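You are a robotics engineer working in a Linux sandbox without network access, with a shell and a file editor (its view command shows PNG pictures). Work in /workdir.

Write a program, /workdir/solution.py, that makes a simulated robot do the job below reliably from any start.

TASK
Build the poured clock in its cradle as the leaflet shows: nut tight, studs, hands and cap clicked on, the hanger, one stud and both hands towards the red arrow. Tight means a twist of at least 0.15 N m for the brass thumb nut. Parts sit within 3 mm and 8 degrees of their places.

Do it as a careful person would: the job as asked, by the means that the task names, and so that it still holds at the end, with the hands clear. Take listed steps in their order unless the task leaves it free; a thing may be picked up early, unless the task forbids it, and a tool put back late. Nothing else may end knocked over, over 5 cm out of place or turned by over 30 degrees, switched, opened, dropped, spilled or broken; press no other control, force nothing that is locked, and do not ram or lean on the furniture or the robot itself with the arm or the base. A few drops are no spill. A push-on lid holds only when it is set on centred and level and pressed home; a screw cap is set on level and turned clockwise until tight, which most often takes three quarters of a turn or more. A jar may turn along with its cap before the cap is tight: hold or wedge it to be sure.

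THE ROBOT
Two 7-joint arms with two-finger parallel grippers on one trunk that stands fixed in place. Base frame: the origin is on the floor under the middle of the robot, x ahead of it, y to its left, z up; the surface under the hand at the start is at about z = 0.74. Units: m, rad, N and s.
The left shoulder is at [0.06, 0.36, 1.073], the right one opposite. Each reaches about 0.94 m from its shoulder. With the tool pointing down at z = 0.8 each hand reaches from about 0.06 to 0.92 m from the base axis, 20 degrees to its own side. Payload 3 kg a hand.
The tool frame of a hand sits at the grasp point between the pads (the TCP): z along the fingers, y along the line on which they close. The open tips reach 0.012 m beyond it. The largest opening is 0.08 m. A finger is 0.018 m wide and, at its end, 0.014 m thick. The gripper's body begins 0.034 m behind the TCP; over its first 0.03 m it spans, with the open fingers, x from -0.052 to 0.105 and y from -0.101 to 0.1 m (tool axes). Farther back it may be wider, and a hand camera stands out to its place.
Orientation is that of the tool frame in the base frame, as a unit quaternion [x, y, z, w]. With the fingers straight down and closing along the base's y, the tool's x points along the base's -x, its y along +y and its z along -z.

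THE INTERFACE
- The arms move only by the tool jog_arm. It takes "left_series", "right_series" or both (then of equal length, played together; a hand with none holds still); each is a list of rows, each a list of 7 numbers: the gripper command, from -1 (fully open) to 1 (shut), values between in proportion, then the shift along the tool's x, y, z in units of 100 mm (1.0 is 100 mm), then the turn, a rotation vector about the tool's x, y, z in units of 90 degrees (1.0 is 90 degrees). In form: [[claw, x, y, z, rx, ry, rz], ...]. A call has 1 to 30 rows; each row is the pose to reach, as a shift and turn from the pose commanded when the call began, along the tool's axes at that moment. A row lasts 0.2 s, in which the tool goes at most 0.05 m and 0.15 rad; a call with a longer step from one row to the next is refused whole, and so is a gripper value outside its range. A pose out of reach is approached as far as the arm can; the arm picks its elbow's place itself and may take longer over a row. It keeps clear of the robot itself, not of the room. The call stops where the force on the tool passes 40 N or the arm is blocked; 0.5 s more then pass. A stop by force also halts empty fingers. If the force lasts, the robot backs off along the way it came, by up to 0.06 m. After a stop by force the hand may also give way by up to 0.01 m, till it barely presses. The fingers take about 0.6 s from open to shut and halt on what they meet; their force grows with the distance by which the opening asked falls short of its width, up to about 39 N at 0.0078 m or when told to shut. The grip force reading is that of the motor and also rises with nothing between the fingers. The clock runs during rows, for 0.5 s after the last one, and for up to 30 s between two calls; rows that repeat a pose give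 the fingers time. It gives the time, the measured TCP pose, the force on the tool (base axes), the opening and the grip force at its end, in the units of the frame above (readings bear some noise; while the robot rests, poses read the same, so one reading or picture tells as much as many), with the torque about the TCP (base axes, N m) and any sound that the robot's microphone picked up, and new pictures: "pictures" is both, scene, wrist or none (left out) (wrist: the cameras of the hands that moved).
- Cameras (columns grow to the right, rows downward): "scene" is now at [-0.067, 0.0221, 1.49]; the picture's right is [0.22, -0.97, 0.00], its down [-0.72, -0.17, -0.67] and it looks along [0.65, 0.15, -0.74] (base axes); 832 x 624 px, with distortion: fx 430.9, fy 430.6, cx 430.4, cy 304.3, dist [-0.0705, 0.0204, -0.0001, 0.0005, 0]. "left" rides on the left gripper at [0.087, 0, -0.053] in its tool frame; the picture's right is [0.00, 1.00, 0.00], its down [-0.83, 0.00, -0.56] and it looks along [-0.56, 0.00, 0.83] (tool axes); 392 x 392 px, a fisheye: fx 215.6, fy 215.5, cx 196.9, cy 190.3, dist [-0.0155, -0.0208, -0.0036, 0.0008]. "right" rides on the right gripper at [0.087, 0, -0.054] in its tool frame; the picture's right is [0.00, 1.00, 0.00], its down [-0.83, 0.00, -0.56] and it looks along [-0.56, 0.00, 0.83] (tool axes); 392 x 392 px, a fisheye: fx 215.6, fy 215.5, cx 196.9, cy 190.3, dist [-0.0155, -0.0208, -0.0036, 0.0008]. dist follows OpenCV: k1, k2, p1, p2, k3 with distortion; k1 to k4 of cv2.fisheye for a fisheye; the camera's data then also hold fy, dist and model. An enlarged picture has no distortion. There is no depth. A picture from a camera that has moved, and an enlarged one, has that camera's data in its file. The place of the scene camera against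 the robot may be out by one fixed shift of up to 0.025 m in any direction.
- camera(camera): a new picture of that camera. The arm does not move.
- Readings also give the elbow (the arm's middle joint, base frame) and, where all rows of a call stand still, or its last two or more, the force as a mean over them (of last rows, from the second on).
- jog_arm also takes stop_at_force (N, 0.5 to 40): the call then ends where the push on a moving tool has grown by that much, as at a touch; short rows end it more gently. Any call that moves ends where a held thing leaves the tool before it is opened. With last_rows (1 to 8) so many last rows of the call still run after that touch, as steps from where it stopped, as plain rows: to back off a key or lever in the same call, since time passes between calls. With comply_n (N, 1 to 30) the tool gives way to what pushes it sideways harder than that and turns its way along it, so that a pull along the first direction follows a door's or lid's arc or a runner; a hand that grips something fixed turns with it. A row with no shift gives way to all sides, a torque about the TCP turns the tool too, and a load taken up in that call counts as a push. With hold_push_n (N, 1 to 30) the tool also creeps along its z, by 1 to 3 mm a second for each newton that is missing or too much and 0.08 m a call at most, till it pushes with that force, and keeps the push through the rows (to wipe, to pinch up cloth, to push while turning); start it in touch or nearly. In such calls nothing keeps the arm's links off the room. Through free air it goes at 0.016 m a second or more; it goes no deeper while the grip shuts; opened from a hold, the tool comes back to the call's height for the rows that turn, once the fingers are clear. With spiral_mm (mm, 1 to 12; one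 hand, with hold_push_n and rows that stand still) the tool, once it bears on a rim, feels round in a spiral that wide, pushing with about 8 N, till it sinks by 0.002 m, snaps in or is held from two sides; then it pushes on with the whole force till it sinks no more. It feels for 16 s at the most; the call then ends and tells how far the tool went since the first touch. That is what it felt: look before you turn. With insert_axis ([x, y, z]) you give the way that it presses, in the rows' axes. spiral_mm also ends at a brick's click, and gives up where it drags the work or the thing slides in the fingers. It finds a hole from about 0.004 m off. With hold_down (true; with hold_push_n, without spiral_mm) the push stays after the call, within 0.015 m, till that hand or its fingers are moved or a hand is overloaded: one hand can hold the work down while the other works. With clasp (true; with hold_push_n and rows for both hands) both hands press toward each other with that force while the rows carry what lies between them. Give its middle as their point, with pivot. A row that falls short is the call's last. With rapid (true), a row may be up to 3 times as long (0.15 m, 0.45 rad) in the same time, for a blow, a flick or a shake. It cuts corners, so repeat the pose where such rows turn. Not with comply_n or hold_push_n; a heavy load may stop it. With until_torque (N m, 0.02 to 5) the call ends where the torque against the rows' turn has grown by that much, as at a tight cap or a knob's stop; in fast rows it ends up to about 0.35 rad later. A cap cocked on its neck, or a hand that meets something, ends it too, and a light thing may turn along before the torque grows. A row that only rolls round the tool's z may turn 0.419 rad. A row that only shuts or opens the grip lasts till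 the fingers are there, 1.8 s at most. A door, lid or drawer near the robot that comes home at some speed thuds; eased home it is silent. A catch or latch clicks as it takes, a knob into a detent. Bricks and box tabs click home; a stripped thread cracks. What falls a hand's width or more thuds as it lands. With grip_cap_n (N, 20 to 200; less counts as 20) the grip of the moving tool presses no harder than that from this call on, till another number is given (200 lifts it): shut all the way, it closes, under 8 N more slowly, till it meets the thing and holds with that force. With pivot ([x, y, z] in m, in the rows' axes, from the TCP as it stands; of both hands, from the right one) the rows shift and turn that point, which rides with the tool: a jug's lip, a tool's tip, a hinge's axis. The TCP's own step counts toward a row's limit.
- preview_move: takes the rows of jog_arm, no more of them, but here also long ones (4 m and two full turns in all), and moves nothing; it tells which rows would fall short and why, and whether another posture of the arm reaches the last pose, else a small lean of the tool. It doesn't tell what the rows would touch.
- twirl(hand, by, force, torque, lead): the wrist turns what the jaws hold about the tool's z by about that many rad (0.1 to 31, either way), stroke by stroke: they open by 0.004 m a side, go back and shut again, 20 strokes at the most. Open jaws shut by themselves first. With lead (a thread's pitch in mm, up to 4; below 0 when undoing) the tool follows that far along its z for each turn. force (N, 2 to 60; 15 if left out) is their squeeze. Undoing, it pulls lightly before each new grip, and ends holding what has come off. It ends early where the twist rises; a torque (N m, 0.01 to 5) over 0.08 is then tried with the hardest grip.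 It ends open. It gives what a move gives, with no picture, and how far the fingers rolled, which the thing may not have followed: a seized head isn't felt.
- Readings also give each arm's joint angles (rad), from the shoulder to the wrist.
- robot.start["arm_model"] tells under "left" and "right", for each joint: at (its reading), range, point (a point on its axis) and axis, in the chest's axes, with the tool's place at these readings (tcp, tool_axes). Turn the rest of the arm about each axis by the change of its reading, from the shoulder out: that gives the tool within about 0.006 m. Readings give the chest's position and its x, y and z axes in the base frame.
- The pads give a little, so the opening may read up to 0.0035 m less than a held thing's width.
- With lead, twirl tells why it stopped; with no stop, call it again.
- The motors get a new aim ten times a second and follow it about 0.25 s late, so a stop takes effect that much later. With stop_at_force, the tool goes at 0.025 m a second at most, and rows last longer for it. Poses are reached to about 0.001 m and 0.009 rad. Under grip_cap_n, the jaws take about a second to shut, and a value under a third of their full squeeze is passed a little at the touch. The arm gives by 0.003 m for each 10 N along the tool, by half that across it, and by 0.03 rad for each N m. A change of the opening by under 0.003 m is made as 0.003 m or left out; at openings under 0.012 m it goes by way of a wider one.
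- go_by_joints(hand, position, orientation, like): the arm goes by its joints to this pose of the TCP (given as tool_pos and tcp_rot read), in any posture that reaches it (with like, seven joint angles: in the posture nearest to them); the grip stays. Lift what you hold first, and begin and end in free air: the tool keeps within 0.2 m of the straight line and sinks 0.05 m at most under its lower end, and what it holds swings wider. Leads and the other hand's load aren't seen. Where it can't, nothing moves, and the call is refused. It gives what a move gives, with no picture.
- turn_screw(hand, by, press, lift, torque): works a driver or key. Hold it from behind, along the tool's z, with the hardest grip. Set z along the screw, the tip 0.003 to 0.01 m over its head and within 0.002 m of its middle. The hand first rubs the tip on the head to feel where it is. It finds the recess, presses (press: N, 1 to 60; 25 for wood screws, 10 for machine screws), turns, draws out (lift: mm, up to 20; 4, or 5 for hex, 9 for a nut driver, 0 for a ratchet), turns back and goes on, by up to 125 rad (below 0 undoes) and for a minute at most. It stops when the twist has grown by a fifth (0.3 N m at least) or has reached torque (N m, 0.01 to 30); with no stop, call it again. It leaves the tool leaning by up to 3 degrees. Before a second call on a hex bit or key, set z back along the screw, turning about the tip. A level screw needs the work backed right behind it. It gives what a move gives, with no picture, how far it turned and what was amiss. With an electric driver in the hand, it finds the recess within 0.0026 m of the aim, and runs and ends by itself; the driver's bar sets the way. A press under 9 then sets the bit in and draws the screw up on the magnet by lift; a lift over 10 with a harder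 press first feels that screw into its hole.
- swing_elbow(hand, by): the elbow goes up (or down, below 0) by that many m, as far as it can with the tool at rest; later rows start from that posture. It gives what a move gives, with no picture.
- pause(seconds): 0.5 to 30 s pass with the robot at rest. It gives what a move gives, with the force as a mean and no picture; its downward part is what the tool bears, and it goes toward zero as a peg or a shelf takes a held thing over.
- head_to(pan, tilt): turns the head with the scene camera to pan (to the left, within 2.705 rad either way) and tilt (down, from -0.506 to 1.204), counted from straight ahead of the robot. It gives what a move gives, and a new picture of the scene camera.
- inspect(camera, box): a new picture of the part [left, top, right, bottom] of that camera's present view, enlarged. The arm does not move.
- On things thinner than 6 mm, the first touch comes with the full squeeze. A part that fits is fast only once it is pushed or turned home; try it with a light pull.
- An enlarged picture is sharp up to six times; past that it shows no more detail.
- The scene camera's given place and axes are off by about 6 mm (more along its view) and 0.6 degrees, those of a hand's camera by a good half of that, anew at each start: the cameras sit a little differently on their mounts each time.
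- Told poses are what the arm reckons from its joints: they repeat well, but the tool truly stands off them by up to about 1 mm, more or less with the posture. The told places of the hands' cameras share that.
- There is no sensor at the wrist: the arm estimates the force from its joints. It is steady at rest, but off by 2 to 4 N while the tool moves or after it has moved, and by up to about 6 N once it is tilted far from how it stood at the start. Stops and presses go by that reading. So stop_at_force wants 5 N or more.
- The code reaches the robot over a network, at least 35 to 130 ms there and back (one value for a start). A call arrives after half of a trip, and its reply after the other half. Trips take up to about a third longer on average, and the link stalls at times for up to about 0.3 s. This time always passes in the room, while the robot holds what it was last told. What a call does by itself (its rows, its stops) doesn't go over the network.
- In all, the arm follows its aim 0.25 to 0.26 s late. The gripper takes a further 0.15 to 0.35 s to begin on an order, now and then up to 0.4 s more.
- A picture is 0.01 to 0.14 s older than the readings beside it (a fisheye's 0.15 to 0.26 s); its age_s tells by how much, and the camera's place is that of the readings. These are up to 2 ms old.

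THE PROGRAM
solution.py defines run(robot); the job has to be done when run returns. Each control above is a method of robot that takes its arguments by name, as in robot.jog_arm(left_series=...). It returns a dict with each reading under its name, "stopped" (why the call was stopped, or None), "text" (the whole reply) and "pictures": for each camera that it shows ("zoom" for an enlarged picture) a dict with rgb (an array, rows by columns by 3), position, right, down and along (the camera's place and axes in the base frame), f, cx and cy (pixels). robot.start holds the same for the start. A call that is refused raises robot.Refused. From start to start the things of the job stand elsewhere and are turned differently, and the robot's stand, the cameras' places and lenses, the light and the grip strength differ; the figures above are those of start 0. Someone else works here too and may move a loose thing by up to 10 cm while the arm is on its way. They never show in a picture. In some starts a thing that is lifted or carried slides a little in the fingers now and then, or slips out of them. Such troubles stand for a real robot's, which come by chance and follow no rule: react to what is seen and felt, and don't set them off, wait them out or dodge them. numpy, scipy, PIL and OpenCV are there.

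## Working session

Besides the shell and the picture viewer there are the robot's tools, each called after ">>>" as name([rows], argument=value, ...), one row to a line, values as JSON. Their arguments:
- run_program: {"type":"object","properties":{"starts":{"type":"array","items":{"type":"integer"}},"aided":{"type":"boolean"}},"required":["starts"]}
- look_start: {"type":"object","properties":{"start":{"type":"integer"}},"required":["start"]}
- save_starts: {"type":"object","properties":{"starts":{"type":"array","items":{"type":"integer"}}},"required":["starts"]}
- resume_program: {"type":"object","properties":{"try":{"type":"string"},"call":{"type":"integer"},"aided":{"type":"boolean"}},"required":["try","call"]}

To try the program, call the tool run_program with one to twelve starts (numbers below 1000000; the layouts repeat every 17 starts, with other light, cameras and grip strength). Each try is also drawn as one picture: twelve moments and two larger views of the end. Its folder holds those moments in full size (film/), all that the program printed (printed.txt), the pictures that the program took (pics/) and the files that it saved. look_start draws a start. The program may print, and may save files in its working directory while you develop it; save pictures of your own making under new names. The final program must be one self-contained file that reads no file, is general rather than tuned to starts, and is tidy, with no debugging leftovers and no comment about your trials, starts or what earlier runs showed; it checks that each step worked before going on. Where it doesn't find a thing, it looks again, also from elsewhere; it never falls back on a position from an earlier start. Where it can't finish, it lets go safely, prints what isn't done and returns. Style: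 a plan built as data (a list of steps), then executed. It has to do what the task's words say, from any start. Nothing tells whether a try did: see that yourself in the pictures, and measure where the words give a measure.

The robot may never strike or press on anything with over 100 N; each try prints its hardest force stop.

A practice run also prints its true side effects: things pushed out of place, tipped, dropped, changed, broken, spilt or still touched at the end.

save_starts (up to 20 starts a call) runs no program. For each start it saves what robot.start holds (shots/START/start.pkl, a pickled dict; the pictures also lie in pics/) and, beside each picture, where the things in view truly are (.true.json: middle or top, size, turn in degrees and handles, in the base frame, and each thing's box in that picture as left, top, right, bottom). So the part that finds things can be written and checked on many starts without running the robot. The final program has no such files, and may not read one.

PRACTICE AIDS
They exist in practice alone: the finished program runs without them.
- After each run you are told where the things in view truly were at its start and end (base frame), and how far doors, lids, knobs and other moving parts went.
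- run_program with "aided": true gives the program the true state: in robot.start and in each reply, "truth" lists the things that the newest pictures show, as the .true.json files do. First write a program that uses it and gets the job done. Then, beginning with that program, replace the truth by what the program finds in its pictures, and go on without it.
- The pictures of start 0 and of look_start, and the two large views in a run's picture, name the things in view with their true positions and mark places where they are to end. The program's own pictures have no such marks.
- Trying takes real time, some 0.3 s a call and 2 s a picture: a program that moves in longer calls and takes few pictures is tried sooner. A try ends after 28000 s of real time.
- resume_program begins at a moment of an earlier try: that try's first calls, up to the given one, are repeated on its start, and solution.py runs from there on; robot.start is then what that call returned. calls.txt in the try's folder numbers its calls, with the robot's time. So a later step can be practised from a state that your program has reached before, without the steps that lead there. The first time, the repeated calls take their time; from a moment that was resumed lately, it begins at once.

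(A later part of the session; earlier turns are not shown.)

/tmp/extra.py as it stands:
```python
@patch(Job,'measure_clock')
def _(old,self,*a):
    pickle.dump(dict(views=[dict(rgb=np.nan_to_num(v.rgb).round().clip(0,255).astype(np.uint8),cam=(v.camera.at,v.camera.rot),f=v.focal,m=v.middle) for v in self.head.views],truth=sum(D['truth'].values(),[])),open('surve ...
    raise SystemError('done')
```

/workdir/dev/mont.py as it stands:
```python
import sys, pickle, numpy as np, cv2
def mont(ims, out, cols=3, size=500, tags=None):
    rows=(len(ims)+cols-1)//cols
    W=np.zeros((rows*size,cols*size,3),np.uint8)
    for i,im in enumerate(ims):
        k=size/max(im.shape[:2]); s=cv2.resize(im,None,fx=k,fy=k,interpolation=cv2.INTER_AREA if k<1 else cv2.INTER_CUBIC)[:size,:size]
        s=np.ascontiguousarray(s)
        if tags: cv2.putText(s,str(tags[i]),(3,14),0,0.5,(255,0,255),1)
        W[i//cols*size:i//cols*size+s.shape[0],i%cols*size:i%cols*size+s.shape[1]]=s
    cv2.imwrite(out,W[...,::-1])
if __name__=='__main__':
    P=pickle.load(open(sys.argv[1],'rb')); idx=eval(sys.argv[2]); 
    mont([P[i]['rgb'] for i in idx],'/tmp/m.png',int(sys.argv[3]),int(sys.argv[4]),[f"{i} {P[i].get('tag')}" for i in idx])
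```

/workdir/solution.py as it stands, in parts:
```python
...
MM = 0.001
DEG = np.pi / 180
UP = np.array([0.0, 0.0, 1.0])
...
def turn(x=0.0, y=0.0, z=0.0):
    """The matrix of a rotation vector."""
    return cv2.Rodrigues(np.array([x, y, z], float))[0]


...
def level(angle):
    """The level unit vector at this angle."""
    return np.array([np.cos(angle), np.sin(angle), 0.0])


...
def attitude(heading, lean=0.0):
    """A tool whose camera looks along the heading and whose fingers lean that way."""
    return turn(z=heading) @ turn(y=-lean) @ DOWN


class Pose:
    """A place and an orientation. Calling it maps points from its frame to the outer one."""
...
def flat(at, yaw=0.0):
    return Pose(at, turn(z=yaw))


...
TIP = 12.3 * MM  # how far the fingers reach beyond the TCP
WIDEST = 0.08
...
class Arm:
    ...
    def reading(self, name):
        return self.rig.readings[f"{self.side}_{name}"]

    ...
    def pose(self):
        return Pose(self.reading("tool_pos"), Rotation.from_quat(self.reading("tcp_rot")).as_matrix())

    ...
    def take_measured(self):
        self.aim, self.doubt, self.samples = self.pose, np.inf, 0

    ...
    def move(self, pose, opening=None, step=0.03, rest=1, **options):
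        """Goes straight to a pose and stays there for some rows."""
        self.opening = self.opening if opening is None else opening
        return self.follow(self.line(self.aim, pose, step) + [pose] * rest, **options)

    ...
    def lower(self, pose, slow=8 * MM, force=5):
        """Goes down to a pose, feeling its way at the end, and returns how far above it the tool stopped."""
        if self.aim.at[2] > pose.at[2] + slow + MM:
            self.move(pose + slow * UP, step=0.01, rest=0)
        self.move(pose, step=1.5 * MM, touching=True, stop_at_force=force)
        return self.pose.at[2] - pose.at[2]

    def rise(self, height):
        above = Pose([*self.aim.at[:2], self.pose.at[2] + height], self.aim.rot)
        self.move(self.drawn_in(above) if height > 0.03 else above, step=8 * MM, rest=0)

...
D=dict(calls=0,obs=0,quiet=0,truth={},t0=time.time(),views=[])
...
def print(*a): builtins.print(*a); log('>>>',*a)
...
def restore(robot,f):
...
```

```bash
cd /workdir; cat > dev/x_press.py <<'EOF'
def run(robot):
    D['robot']=robot
    j=restore(robot,'/workdir/runs/%s/state%d.pkl'%(XRUN,XSTEP))
    for a in j.arms: a.take_measured(); a.opening=a.reading('grip_width')
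    arm=j.arms[XARM]
    top=np.array(XTOP)*MM
    rot=(flat(top,(XYAW+CHORD)*DEG) @ Pose(rot=turn(y=-ROLL*DEG) @ turn(z=XSIDE*90*DEG))).rot @ attitude(0,0)
    contact=[0,ACROSS*MM*np.sign(rot[:,1]@level(XYAW*DEG)),TIP]
    touch=Pose(top-rot@contact,rot)
    arm.move(touch+0.03*UP,WIDEST,rest=3); arm.move(touch+0.03*UP,WIDEST,rest=2)
    f0,m0=arm.force,np.array(arm.reading('moment'))
    arm.lower(touch+-3*MM*UP,slow=7*MM)
    push=arm.aim; snaps=j.rig.snaps; out=level((XYAW+CHORD)*DEG)
    while j.rig.snaps==snaps:
        push+=np.r_[GAIN*MM*(arm.force-f0)[:2],-2.5*MM]
        r=arm.move(push,touching=True)
        f=arm.force-f0; m=np.array(arm.reading('moment'))-m0
        tip=arm.pose(contact); mo=np.cross(out,UP)@m
        print(f"F{f.round(0)} M{m.round(2)} Mo/F {mo/max(f[2],1)*1000:.0f} tip {((tip-top)*1000).round(1)} roll {np.degrees(np.arcsin(arm.pose.rot[2,1])):.1f}",r.get('heard') or '',(r['stopped'] or '')[:20])
        if r['stopped']: break
    arm.rise(0.03)
EOF
cat > dev/xp <<'EOF'
#!/bin/bash
# xp "vars"
cd /workdir; { echo "GAIN=0.12;$1"; cat dev/x_press.py; } > /tmp/extra.py; EXTRA=/tmp/extra.py dev/mk 10 7
EOF
chmod +x dev/xp; dev/xp "XRUN='041_start12';XSTEP=4;XARM=0;XTOP=(784,3.3,802);XYAW=2.6;XSIDE=-1;CHORD=0;ROLL=3;ACROSS=47"; tail -3 solution.py
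```

```text
        print(f"F{f.round(0)} M{m.round(2)} Mo/F {mo/max(f[2],1)*1000:.0f} tip {((tip-top)*1000).round(1)} roll {np.degrees(np.arcsin(arm.pose.rot[2,1])):.1f}",r.get('heard') or '',(r['stopped'] or '')[:20])
        if r['stopped']: break
    arm.rise(0.03)
```

>>> resume_program(try="041_start12", call=227)

```text
start 12: the program ran to its end; ended at 617 s after 15 calls; force stops 1, the hardest at 40 N; side effects: none; picture: runs/042_start12/film.png
truly, at the start (base frame, m): clock cradle middle [0.728, 0.0, 0.763], turned -90.0 degrees; black clock movement middle [0.472, 0.232, 0.768], turned 122.0 degrees; poured clock face middle [0.727, 0.294, 0.782], turned -102.0 degrees; brass thumb nut middle [0.548, -0.191, 0.744], turned -34.0 degrees; short yellow hand middle [0.69, -0.235, 0.759], turned -90.0 degrees; long white hand middle [0.699, -0.295, 0.759], turned -90.0 degrees; clock hand board middle [0.728, -0.3, 0.749], turned -90.0 degrees; clock face board middle [0.679, 0.304, 0.759], turned -102.0 degrees
truly, at the end (base frame, m): clock cradle middle [0.728, 0.0, 0.763], turned -90.0 degrees; black clock movement middle [0.722, 0.0, 0.794], turned -89.0 degrees; poured clock face middle [0.712, 0.001, 0.789], turned -88.0 degrees; brass thumb nut middle [0.713, 0.0, 0.796], turned -39.0 degrees; brass hour stud middle [0.783, 0.003, 0.794], turned 163.0 degrees; short yellow hand middle [0.69, -0.235, 0.759], turned -90.0 degrees; long white hand middle [0.699, -0.295, 0.759], turned -90.0 degrees; clock leaflet middle [0.993, 0.0, 0.873], turned -90.0 degrees; clock hand board middle [0.728, -0.3, 0.749], turned -90.0 degrees; clock face board middle [0.678, 0.305, 0.759], turned -102.0 degrees
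F[-3.  1.  9.] M[-0.04 -0.39  0.06] Mo/F 44 tip [ 1.4 -0.8  0.5] roll 3.9  
F[-3.  1. 11.] M[-0.06 -0.52  0.11] Mo/F 46 tip [ 1.4 -0.7  0.7] roll 4.2  
F[-5.  1. 14.] M[ 0.07 -0.66  0.12] Mo/F 49 tip [ 1.9 -0.9  0.6] roll 4.5  
F[-6.  2. 17.] M[ 0.08 -0.7   0.05] Mo/F 41 tip [ 1.8 -1.2 -0.1] roll 4.6  
F[-5.  3. 20.] M[ 0.11 -0.77  0.04] Mo/F 38 tip [ 1.6 -1.2 -0.1] roll 4.9  
F[-7.  2. 25.] M[ 0.12 -0.86  0.07] Mo/F 34 tip [ 1.6 -1.2 -0. ] roll 5.2  
F[-5.  2. 29.] M[ 0.17 -0.85  0.05] Mo/F 29 tip [ 1.5 -1.2 -0. ] roll 5.3  
F[-3.  2. 31.] M[ 0.16 -0.82  0.03] Mo/F 27 tip [ 1.5 -1.   0.5] roll 5.5  
F[-5.  2. 36.] M[ 0.16 -0.81  0.03] Mo/F 23 tip [ 1.5 -1.1  0.4] roll 5.7  
F[-2.  1.  5.] M[-0.11  0.1  -0.09] Mo/F -23 tip [ 2.7 -0.8  0.1] roll 5.7 snap stopped in row 2 (le
```

```bash
cd /workdir; dev/xp "XRUN='041_start12';XSTEP=4;XARM=0;XTOP=(784,3.3,802);XYAW=2.6;XSIDE=-1;CHORD=20;ROLL=3;ACROSS=42"
```

```text
(no output)
```

>>> resume_program(try="041_start12", call=227)

```text
start 12: the program ran to its end; ended at 617 s after 15 calls; force stops 0; side effects: none; picture: runs/043_start12/film.png
truly, at the start (base frame, m): clock cradle middle [0.728, 0.0, 0.763], turned -90.0 degrees; black clock movement middle [0.472, 0.232, 0.768], turned 122.0 degrees; poured clock face middle [0.727, 0.294, 0.782], turned -102.0 degrees; brass thumb nut middle [0.548, -0.191, 0.744], turned -34.0 degrees; short yellow hand middle [0.69, -0.235, 0.759], turned -90.0 degrees; long white hand middle [0.699, -0.295, 0.759], turned -90.0 degrees; clock hand board middle [0.728, -0.3, 0.749], turned -90.0 degrees; clock face board middle [0.679, 0.304, 0.759], turned -102.0 degrees
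truly, at the end (base frame, m): clock cradle middle [0.728, 0.0, 0.763], turned -90.0 degrees; black clock movement middle [0.722, 0.0, 0.794], turned -88.0 degrees; poured clock face middle [0.712, 0.001, 0.789], turned -88.0 degrees; brass thumb nut middle [0.713, 0.0, 0.796], turned -38.0 degrees; brass hour stud middle [0.786, -0.294, 0.756], turned -70.0 degrees; brass hour stud middle [0.799, -0.254, 0.756], turned 16.0 degrees; brass hour stud middle [0.783, 0.004, 0.794], turned 163.0 degrees; short yellow hand middle [0.69, -0.235, 0.759], turned -90.0 degrees; long white hand middle [0.699, -0.295, 0.759], turned -90.0 degrees; red centre cap middle [0.796, -0.214, 0.753], turned -63.0 degrees; clock leaflet middle [0.993, 0.0, 0.873], turned -90.0 degrees; clock hand board middle [0.728, -0.3, 0.749], turned -90.0 degrees; clock face board middle [0.678, 0.305, 0.759], turned -102.0 degrees
F[-0.  2.  9.] M[-0.15 -0.28  0.21] Mo/F 23 tip [ 0.8 -0.2  0.3] roll 3.6  
F[-2.  3. 12.] M[-0.09 -0.36  0.27] Mo/F 25 tip [ 0.9 -0.2 -0.3] roll 3.8  
F[-2.  3. 14.] M[-0.08 -0.45  0.29] Mo/F 27 tip [ 1.3 -0.3 -0.5] roll 4.0  
F[-4.  3. 19.] M[-0.01 -0.5   0.23] Mo/F 24 tip [ 1.2 -0.3 -0.3] roll 4.4  
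F[-6.  4. 23.] M[ 0.06 -0.52  0.22] Mo/F 22 tip [ 1.1 -0.3 -0.4] roll 4.5  
F[-3.  2. 24.] M[ 0.06 -0.61  0.24] Mo/F 24 tip [ 1.  -0.3 -0.3] roll 4.9  
F[-4.  3. 28.] M[ 0.09 -0.64  0.23] Mo/F 22 tip [ 1.  -0.3 -0.3] roll 4.9  
F[-6.  4. 32.] M[ 0.14 -0.66  0.24] Mo/F 21 tip [ 1.  -0.3 -0.3] roll 5.1  
F[-7.  4. 35.] M[ 0.15 -0.66  0.26] Mo/F 19 tip [ 1.2 -0.4 -0.2] roll 5.1  
F[-6.  5. 37.] M[ 0.03 -0.49  0.12] Mo/F 12 tip [ 0.7 -0.3 -1.3] roll 5.1 snap
```

```bash
cd /workdir; grep -n "^38[0-7] \|obs9[0-3] " runs/041_start11/log.txt | cut -c1-220;  grep "obs8[6-9] " runs/041_start11/log.txt | cut -c1-220; grep "^37[0-9] " runs/041_start11/log.txt | cut -c1-160
```

```text
375:   obs90 check_load<sight s0.86 [ 4.8  0.4 12.8] yaw -180.0 tilt 178.6 d[ 0.2  0.1 -0.1]
376:   obs91 sight<insert s0.81 [564.9  91.8 791.9] yaw -172.1 tilt 0.0 d[-0.4  0.5 -0.6] || stud[565, 90, 806]y88t0 nut[636, 101, 796]y21t0
380:380 973s rise<let_go r [569.1  95.4 835.4] hd 38 ln 1 rl -0 F[1. 1. 0.] w21.5  
381:381 980s travel<park r [ 454.1 -432.2  968.4] hd -3 ln 0 rl 0 F[0. 2. 1.] w21.5   J[ 0.  -0.3 -0.2  2.7 -0.1  0.8 -0.1] e1.40
382:382 983s travel<park r [ 340.2 -500.2 1010.2] hd -15 ln 0 rl 0 F[1. 1. 1.] w21.5   J[-0.2 -0.7 -0.3  2.9 -0.2  1.  -0. ] e1.36
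383:383 990s travel<click_on l [613.2  99.  871.1] hd -82 ln 0 rl -3 F[-2. -0. -0.] w79.5   J[ 0.2  0.5  0.2  2.  -0.1  0.8 -0.9] e1.31
384:384 991s travel<click_on l [612.8  99.  843.2] hd -82 ln -0 rl -3 F[-1. -0. -1.] w79.5   J[ 0.2  0.5  0.2  2.  -0.1  0.7 -0.9] e1.30
385:   obs92 glance<click_on s0.73 [566.3  93.1 793.9] yaw -172.1 tilt 0.1 d[1.5 1.3 0.5] || stud[566, 92, 795]y88t0 nut[636, 101, 796]y21t0
386:386 992s grip<click_on l [612.8  99.  843.3] hd -82 ln -0 rl -3 F[-2. -0. -1.] w79.5  
387:387 993s lower<press l [614.   99.6 816.6] hd -82 ln -0 rl -3 F[-1. -0. -1.] w79.5  
401:   obs93 glance<click_on s0.73 [565.4  92.4 794.3] yaw -172.1 tilt 0.1 d[0.5 0.6 1. ] || stud[565, 92, 795]y88t0 face[635, 102, 789]y8t0
   obs86 sight<pick s0.85 [ 821.9 -263.8  754.5] yaw -0.0 tilt 0.3 d[-0.1 -0.1  0.9] || stud[822, -264, 756]y35t0 cap[787, -351, 753]y-98t0
   obs87 sight<pick s0.88 [ 821.6 -263.5  754.2] yaw -0.0 tilt 0.3 d[-0.2  0.3 -0.4] || stud[822, -264, 756]y35t0 cap[787, -351, 753]y-98t0
   obs88 check_load<sight s0.88 [ 4.6  0.3 12.9] yaw -180.0 tilt 179.7 d[-0.1  0.3 -0.5]
   obs89 sight<insert s0.81 [565.3  91.3 792.5] yaw -172.1 tilt 0.0 d[ 1.4  1.  -0.3] || stud[564, 91, 818]y152t0 nut[636, 101, 796]y21t0
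370 954s lower<pick r [ 826.2 -263.5  767.5] hd 0 ln -0 rl -0 F[-0.  1.  2.] w23.3  
371 955s grip<pick r [ 826.2 -263.5  767.6] hd 0 ln -0 rl -0 F[-0.  1.  2.] w11.5  
372 957s rise<pick r [ 825.5 -263.6  798. ] hd 0 ln -0 rl -0 F[0. 1. 1.] w11.5  
373 962s travel<sight r [561.9  94.5 829.7] hd 118 ln -0 rl -0 F[1. 1. 0.] w11.5   J[ 0.4  0.7  0.4  1.7 -0.4  0.8 -1.1] e1.25
375 967s travel<sight r [567.6  92.9 816.8] hd 38 ln -0 rl 0 F[0. 0. 1.] w11.5   J[ 0.6  0.7  0.1  1.7 -0.1  0.7  0.2] e1.25
377 968s insert<seat_part r [568.8  94.9 813.1] hd 38 ln 1 rl -0 F[0. 2. 2.] w11.5  
378 970s lower<insert r [569.   95.  806.2] hd 38 ln 1 rl -0 F[0. 0. 4.] w11.5  
379 972s let_go<click_on r [569.2  95.  805.1] hd 38 ln 1 rl -0 F[0. 1. 2.] w21.5  
```

```bash
cd /workdir; dev/xp "XRUN='041_start11';XSTEP=7;XARM=0;XTOP=(566,92.5,802);XYAW=-172.1;XSIDE=1;CHORD=0;ROLL=3;ACROSS=47"
```

```text
(no output)
```

>>> resume_program(try="041_start11", call=386)

```text
start 11: the program ran to its end; ended at 1006 s after 11 calls; force stops 0; side effects: none; picture: runs/044_start11/film.png
truly, at the start (base frame, m): clock cradle middle [0.649, 0.102, 0.763], turned -85.0 degrees; black clock movement middle [0.545, 0.289, 0.773], turned -170.0 degrees; poured clock face middle [0.709, 0.389, 0.782], turned -84.0 degrees; brass thumb nut middle [0.524, -0.13, 0.749], turned 75.0 degrees; brass hour stud middle [0.71, -0.155, 0.756], turned 13.0 degrees; brass hour stud middle [0.822, -0.264, 0.756], turned -55.0 degrees; brass hour stud middle [0.679, -0.396, 0.746], turned -4.0 degrees; brass hour stud middle [0.705, -0.298, 0.756], turned -17.0 degrees; short yellow hand middle [0.64, -0.185, 0.759], turned -90.0 degrees; long white hand middle [0.649, -0.245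, 0.759], turned -90.0 degrees; red centre cap middle [0.787, -0.351, 0.753], turned 172.0 degrees; clock hand board middle [0.678, -0.25, 0.749], turned -90.0 degrees; clock face board middle [0.659, 0.384, 0.759], turned -84.0 degrees; clock leaflet middle [0.942, 0.06, 0.873], turned -90.0 degrees
truly, at the end (base frame, m): clock cradle middle [0.651, 0.103, 0.763], turned -85.0 degrees; black clock movement middle [0.645, 0.102, 0.794], turned -85.0 degrees; poured clock face middle [0.636, 0.102, 0.789], turned -82.0 degrees; brass thumb nut middle [0.636, 0.101, 0.796], turned -69.0 degrees; brass hour stud middle [0.706, 0.111, 0.794], turned 36.0 degrees; brass hour stud middle [0.566, 0.092, 0.794], turned -3.0 degrees; brass hour stud middle [0.626, 0.172, 0.794], turned -143.0 degrees; brass hour stud middle [0.646, 0.032, 0.794], turned 20.0 degrees; short yellow hand middle [0.64, -0.185, 0.759], turned -90.0 degrees; long white hand middle [0.649, -0.245, 0.759], turned -90.0 degrees; red centre cap middle [0.787, -0.351, 0.753], turned 172.0 degrees; clock face board middle [0.659, 0.384, 0.759], turned -84.0 degrees; clock leaflet middle [0.942, 0.06, 0.873], turned -90.0 degrees; clock hand board middle [0.678, -0.25, 0.749], turned -90.0 degrees
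F[-0.  1.  5.] M[-0.01  0.24 -0.04] Mo/F 52 tip [ 0.9 -0.4  0.5] roll -3.0  
F[-2.  1.  8.] M[-0.01  0.45 -0.11] Mo/F 53 tip [ 1.  -0.5  0.4] roll -3.3  
F[-1.  2. 12.] M[-0.04  0.6  -0.13] Mo/F 49 tip [ 1.  -0.6  0.2] roll -3.5  
F[-1.  1. 16.] M[-0.12  0.82 -0.06] Mo/F 52 tip [ 1.2 -0.6  0.2] roll -3.8  
F[-2.  2. 20.] M[-0.15  0.94 -0.07] Mo/F 49 tip [ 1.1 -0.5 -0.4] roll -4.0  
F[-4.  3. 22.] M[-0.22  1.15 -0.1 ] Mo/F 53 tip [ 1.  -0.5 -0.9] roll -4.2 snap
```

```bash
cd /workdir; dev/xp "XRUN='041_start11';XSTEP=7;XARM=0;XTOP=(567.3,93.4,802);XYAW=-172.1;XSIDE=1;CHORD=0;ROLL=3;ACROSS=47"
```

```text
(no output)
```

>>> resume_program(try="041_start11", call=386)

```text
start 11: the program ran to its end; ended at 1006 s after 11 calls; force stops 0; side effects: none; picture: runs/045_start11/film.png
truly, at the start (base frame, m): clock cradle middle [0.649, 0.102, 0.763], turned -85.0 degrees; black clock movement middle [0.545, 0.289, 0.773], turned -170.0 degrees; poured clock face middle [0.709, 0.389, 0.782], turned -84.0 degrees; brass thumb nut middle [0.524, -0.13, 0.749], turned 75.0 degrees; brass hour stud middle [0.71, -0.155, 0.756], turned 13.0 degrees; brass hour stud middle [0.822, -0.264, 0.756], turned -55.0 degrees; brass hour stud middle [0.679, -0.396, 0.746], turned -4.0 degrees; brass hour stud middle [0.705, -0.298, 0.756], turned -17.0 degrees; short yellow hand middle [0.64, -0.185, 0.759], turned -90.0 degrees; long white hand middle [0.649, -0.245, 0.759], turned -90.0 degrees; red centre cap middle [0.787, -0.351, 0.753], turned 172.0 degrees; clock hand board middle [0.678, -0.25, 0.749], turned -90.0 degrees; clock face board middle [0.659, 0.384, 0.759], turned -84.0 degrees; clock leaflet middle [0.942, 0.06, 0.873],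 turned -90.0 degrees
truly, at the end (base frame, m): clock cradle middle [0.651, 0.103, 0.763], turned -85.0 degrees; black clock movement middle [0.645, 0.102, 0.794], turned -85.0 degrees; poured clock face middle [0.636, 0.102, 0.789], turned -82.0 degrees; brass thumb nut middle [0.636, 0.101, 0.796], turned -69.0 degrees; brass hour stud middle [0.706, 0.111, 0.794], turned 36.0 degrees; brass hour stud middle [0.565, 0.092, 0.794], turned -3.0 degrees; brass hour stud middle [0.626, 0.172, 0.794], turned -143.0 degrees; brass hour stud middle [0.645, 0.032, 0.794], turned 20.0 degrees; short yellow hand middle [0.64, -0.185, 0.759], turned -90.0 degrees; long white hand middle [0.649, -0.245, 0.759], turned -90.0 degrees; clock face board middle [0.659, 0.384, 0.759], turned -84.0 degrees; clock leaflet middle [0.942, 0.06, 0.873], turned -90.0 degrees; clock hand board middle [0.678, -0.25, 0.749], turned -90.0 degrees
F[0. 0. 4.] M[-0.01  0.16 -0.05] Mo/F 39 tip [ 0.7 -0.2  0.5] roll -2.9  
F[-2.  2.  8.] M[-0.02  0.35 -0.11] Mo/F 41 tip [ 0.9 -0.4  0.3] roll -3.3  
F[-1.  2. 12.] M[-0.03  0.54 -0.14] Mo/F 43 tip [ 0.8 -0.5  0.1] roll -3.5  
F[-2.  1. 16.] M[-0.1   0.7  -0.08] Mo/F 44 tip [ 0.9 -0.3 -0.1] roll -3.8  
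F[-2.  1. 21.] M[-0.1   0.97 -0.11] Mo/F 47 tip [ 1.1  0.  -0.4] roll -4.2  
F[-2.  2. 23.] M[-0.1   1.12 -0.13] Mo/F 49 tip [ 0.7 -0.  -1.2] roll -4.2 snap
```

```bash
cd /workdir; dev/ob 041_start11 "[92,93,94,95,96,97]" 3 450; cat dev/lib.py | head -40
```

```text
import sys,glob,pickle,os
sys.path.insert(0,'/workdir/dev')
exec(''.join(open(f).read() for f in sorted(glob.glob('/workdir/src/[a-z]_*.py'))))
np.set_printoptions(precision=2, suppress=True, linewidth=200)
from mont import mont
def rundir(s): return sorted(glob.glob('/workdir/runs/*'+s))[-1]
def load(run,i):
    vs,shape,gs=pickle.load(open(f'{rundir(run)}/obs/{i:03d}.pkl','rb')); views=[]
    for d in vs:
        v=View.__new__(View); v.camera=Pose(*d['cam']); v.focal=d['f']; v.middle=d['m']; v.maps={}
        v.rgb=d['rgb'].astype(np.float32); v.rgb[(d['rgb']==0).all(2)]=np.nan; views.append(v)
    return views,shape,[Estimate(Pose(a,r),c,0) for a,r,c in gs]
def ps(p): return f"{(p.at*1000).round(1)} yaw {p.yaw/DEG:.1f} tilt {p.tilt/DEG:.1f}"
def draw(view,shape,pose,tag='',margin=8,size=600,spacing=5):
    px=view.project(pose(points_of(shape))); m=margin*MM/view.pixel_size(pose.at)
    c=(px.min(0)+px.max(0))/2; h=np.ptp(px,axis=0).max()/2+m; k=size/(2*h)
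    M=np.array([[k,0,size/2-k*c[0]],[0,k,size/2-k*c[1]]])
    im=cv2.warpAffine(np.nan_to_num(view.rgb,nan=90).clip(0,255).astype(np.uint8),M,(size,size),flags=cv2.INTER_CUBIC)
    for p in view.project(view.outline(shape,pose,spacing).points):
        q=M@[*p,1]
        if abs(q).max()<3000: cv2.circle(im,tuple(q.round().astype(int).tolist()),1,(0,255,0),-1)
    cv2.putText(im,tag,(3,20),0,0.7,(255,0,255),2); return im
def tune(make,p0,cases,step=0.3,rounds=3):
    """cases: list of (views,guess). coordinate search on mean squared edge offsets"""
    def score(p):
        sh=make(*p); t=0
        for views,g in cases:
            e=g
            for v in views: e=observe(v,sh,e)
            for v in views:
                o=v.outline(sh,e.pose,2); off,cl,vis=v.edges(o,5); t+=(cl/(1+(off/1.0)**2)).sum()/(vis.sum()+5)
        return t/sum(len(c[0]) for c in cases)
    p=list(p0); best=score(p)
    for r in range(rounds):
        for i in range(len(p)):
            for sg in (1,-1):
                while True:
                    q=list(p); q[i]+=sg*step; s=score(q)
                    if s<=best: break
                    p,best=q,s
```

View /tmp/m.png

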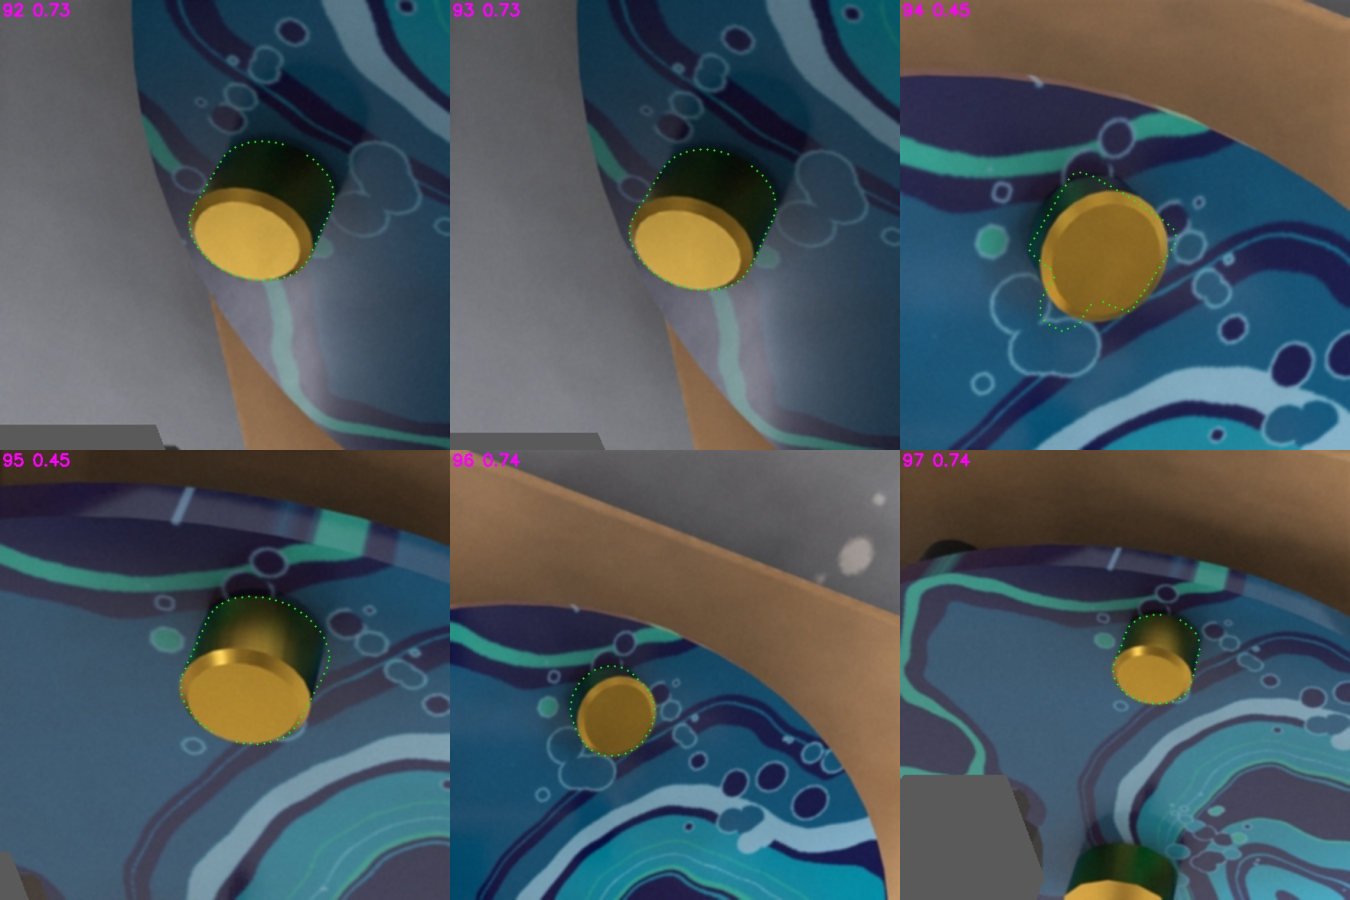

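```bash
cd /workdir; for r in 038_start0 039_start5 040_start7 040_start9 040_start10 041_start6 041_start11 041_start12 041_start13; do echo "== $r: $(grep 'skew ' runs/$r/log.txt | grep -v obs | awk '{printf "%s ", $2}') | $(grep 'skew ' runs/$r/log.txt | grep -v obs | tail -1 | sed 's/.*clock yaw//')"; done; X='survey\|route' dev/lg 041_start11 3 3 | sed -n 8,75p
```

```text
== 038_start0: -10.5 7.5 -1.5 2.5 3.5  |  172.2)
== 039_start5: -11.5 -0.5 1.0 1.0  |  90.3)
== 040_start7: -4.5 3.5 1.0 2.5  |  -23.9)
== 040_start9: -4.0 2.0 2.0  |  166.4)
== 040_start10: -18.0 8.5 1.0 0.5  |  84.5)
== 041_start6: -14.5 9.0 -2.0 3.0 0.5 3.5  |  -180.0)
== 041_start11: -2.0 3.0 5.5 5.5 -0.5 2.5 3.0  |  4.9)
== 041_start12: -18.0 11.0 -3.5 4.0 0.5 2.5  |  0.1)
== 041_start13: -35.5 18.5 -6.5 5.5 -1.0 2.5 2.0  |  -63.7)
103 201s lower<pick r [559.8 -88.2 754.3] hd 30 ln 0 rl 0 F[1,1,2] w31.8 
 obs28 load<sight s0.86 [0.1 0.2 14.5] y180.0 t179.5 d[0.1 0.2 0.3]
 obs29 sight<insert s0.68 [635,98.5 792.5] y4.8 t0.0 d[0.5 -1.5 0.2] || face[635, 99, 789]y6t0 movement[644, 100, 794]y5t0
 obs30 load<sight s0.87 [0.1 0.2 14.7] y180.0 t179.4 d[0,0,0.3]
 obs31 sight<insert s0.70 [634.5 99.5 791.4] y4.8 t0.1 d[0.5 1,-1.1] || face[635, 99, 789]y6t0 movement[644, 100, 794]y5t0
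110 214s insert<seat_part r [634.9 99.4 834.9] hd 35 ln 0 rl 0 F[1,1,1] w21.8 
111 218s lower<insert r [634.7 99.4 811.2] hd 35 ln 0 rl 0 F[-1,1,-1] w21.8 
112 246s screw<fit_nut r [634.7 100.2 811.2] hd 33 ln -1 rl 0 F[1,0,2] w34.8 rolled 6.301 M[0.17, 0.22, 0.01]
113 247s lower<screw r [634.3 99.2 807,] hd 33 ln -1 rl 0 F[1,0,2] w34.8 
114 277s screw<fit_nut r [633.9 100.3 805.9] hd 33 ln 0 rl 0 F[1,1,2] w34.8 rolled 6.301 M[0.02, 0.33, 0.03]
115 278s lower<screw r [635,99.2 806.9] hd 33 ln 0 rl 0 F[1,2,2] w34.8 
116 306s screw<fit_nut r [634.6 99.9 806.2] hd 31 ln 0 rl -1 F[0,2,1] w34.8 rolled 6.301 M[0.03, 0.27, 0.05]
117 307s lower<screw r [634.7 99.7 807.4] hd 31 ln 0 rl -1 F[0,2,1] w34.8 
118 336s screw<fit_nut r [634.9 99.6 806.5] hd 30 ln 0 rl -1 F[1,2,1] w34.8 rolled 6.301 M[0.03, 0.29, 0.05]
 obs32 read_skew<_ s0.92 [635.1 99.5 786.2] y4.9 t0.0 d[0.6 0.5 0.6] || face[635, 100, 789]y3t0 nut[635, 100, 798]y46t0
 skew -2.0 (clock y4.9)
128 352s lower<align_face r [635.6 99.9 808.5] hd 36 ln 0 rl 0 F[0,0,0] w69.9 
129 354s lower<align_face r [635.7 100.1 804.1] hd 36 ln 0 rl 0 F[0,1,2] w69.9 TOUCH
130 356s align_face<fit_nut r [636.1 100.5 804,] hd 41 ln 0 rl 0 F[-1,2,6] w69.9 
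 obs34 read_skew<_ s0.92 [635.3 99.5 786.1] y4.9 t0.0 d[0.8 0.6 0.7] || face[635, 100, 789]y8t0 movement[644, 100, 794]y5t0
 skew 3.0 (clock y4.9)
 obs36 locate_nut<screw s0.76 [634.9 98.6 742.6] y4.9 t0.0 d[0.3 -1.5 0.2] || cradle[650, 101, 763]y5t0 face[635, 100, 789]y8t0
143 374s lower<screw r [635.3 98.9 814.9] hd 38 ln 0 rl 0 F[1,0,0] w32.6 
144 376s lower<screw r [635,98.9 807,] hd 38 ln 0 rl 0 F[1,1,1] w32.6 
145 406s screw<fit_nut r [634.9 99.4 806.5] hd 37 ln 0 rl -1 F[0,0,0] w34.8 rolled 6.301 M[0.09, 0.19, 0.09]
146 407s lower<screw r [634.9 98.7 806.9] hd 37 ln 0 rl 0 F[1,0,0] w34.8 
147 437s screw<fit_nut r [634.5 99.9 807.2] hd 36 ln 1 rl 0 F[0,0,2] w34.4 rolled 6.301 M[0.23, 0.13, 0.06]
148 438s lower<screw r [634.7 99.1 806.6] hd 36 ln 0 rl 0 F[0,0,2] w34.4 
149 453s screw<fit_nut r [634.3 98.8 806.8] hd 63 ln 0 rl 0 F[0,1,2] w34.4 the twist at the wrist rose to the torque asked for rolled 0.489 M[0.03, 0.
150 454s lower<screw r [635,98.8 807,] hd 63 ln 0 rl 0 F[0,2,1] w34.4 
151 467s screw<fit_nut r [634.6 98.5 807.2] hd 55 ln 0 rl 0 F[1,0,1] w34.4 the twist at the wrist rose to the torque asked for rolled 0.035 M[0.32, 0.
 obs38 locate_nut<fit_nut s0.78 [635.5 98.5 741,] y4.9 t0.0 d[1,-1.6 -1.7] || cradle[650, 101, 763]y5t0 face[637, 100, 789]y11t0
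 obs40 read_skew<_ s0.93 [637.2 99.5 786.2] y4.9 t0.0 d[2.7 0.6 0.5] || face[637, 100, 789]y11t0 nut[636, 100, 796]y12t0
 skew 5.5 (clock y4.9)
>>> nut tight, a stud hole to the arrow: the face has turned away from the arrow
 obs42 ident s0.76 [636.3 100,792.4] y4.9 t0.1 d[1.8 0.1 -5.5] || face[637, 100, 789]y11t0 nut[636, 100, 796]y12t0
 obs44 locate_nut<screw s0.80 [636.2 100.6 741.4] y4.9 t0.0 d[1.7 0.5 -1.3] || cradle[650, 101, 763]y5t0 face[637, 100, 789]y11t0
180 516s lower<screw l [636.1 100.5 815.5] hd -24 ln 0 rl 0 F[-1,0,0] w32.6 
181 518s lower<screw l [636.3 100.1 807.1] hd -24 ln 0 rl 0 F[0,-1,0] w32.6 
182 564s screw<fit_nut l [635.3 100.1 808.5] hd -24 ln 0 rl -1 F[-1,0,0] w34.4 rolled -6.301 M[0.04, 0.14, 0.05]
 obs46 read_skew<_ s0.94 [636,101,786.6] y4.9 t0.0 d[1.5 0.9 0.1] || face[636, 100, 789]y10t0 nut[635, 100, 797]y13t0
 skew 5.5 (clock y4.9)
192 580s lower<align_face l [636.3 101.4 809.2] hd -21 ln 0 rl 0 F[-2,-2,1] w69.6 
193 582s lower<align_face l [636.6 101.3 804.6] hd -21 ln 0 rl 0 F[0,0,-2] w69.6 TOUCH
194 583s align_face<fit_nut l [637.4 101.3 804.6] hd -27 ln 0 rl 0 F[-1,-1,4] w69.6 
 obs48 read_skew<_ s0.94 [636.5 101.2 786.6] y4.9 t0.0 d[2,1.1 0.1] || face[636, 100, 789]y5t0 nut[636, 100, 797]y12t0
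 skew 0.5 (clock y4.9)
203 597s lower<align_face l [636.5 100.7 809.1] hd -26 ln 0 rl 0 F[-1,-1,0] w69.6 
204 599s lower<align_face l [636.8 100.9 804.7] hd -26 ln 0 rl 0 F[-1,1,-1] w69.6 TOUCH
205 601s align_face<fit_nut l [637.4 101.1 804.6] hd -23 ln 0 rl 0 F[-2,0,4] w69.6 
 obs50 read_skew<_ s0.94 [636.8 101.4 786.9] y4.9 t0.0 d[2.3 1.3 0.1] || face[637, 101, 789]y8t0 nut[636, 100, 797]y13t0
 skew 2.5 (clock y4.9)
 obs52 locate_nut<screw s0.78 [636.8 101.1 742,] y4.9 t0.0 d[2.3 1.1 0.7] || cradle[651, 102, 763]y5t0 face[637, 101, 789]y8t0
218 620s lower<screw l [636.8 101.1 815.4] hd -24 ln 0 rl 0 F[-1,0,-1] w32.6 
219 622s lower<screw l [636.8 101.7 807.3] hd -24 ln 0 rl 0 F[-2,0,0] w32.6 
220 650s screw<fit_nut l [636.8 102,807,] hd -141 ln 0 rl -1 F[-1,0,0] w34.8 the twist at the wrist rose to the torque asked for rolled 5.533 M[0.09, 
221 652s lower<screw l [636.8 101.1 806.8] hd -141 ln 0 rl 0 F[-2,0,-1] w34.8 
222 664s screw<fit_nut l [636.6 101.4 806.6] hd -147 ln 0 rl 0 F[-2,0,-1] w34.8 the twist at the wrist rose to the torque asked for rolled 0.035 M[0.0
 obs54 locate_nut<fit_nut s0.80 [636,102.3 741.2] y4.9 t0.0 d[1.5 2.2 -1.6] || cradle[651, 103, 763]y5t0 face[636, 102, 789]y8t0
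 obs56 read_skew<_ s0.94 [636,102.6 786.5] y4.9 t0.0 d[1.5 2.5 0.2] || face[636, 102, 789]y8t0 nut[636, 101, 796]y21t0
 skew 3.0 (clock y4.9)
=== step 4 at call 233 real 737s: first stud clicked in
```

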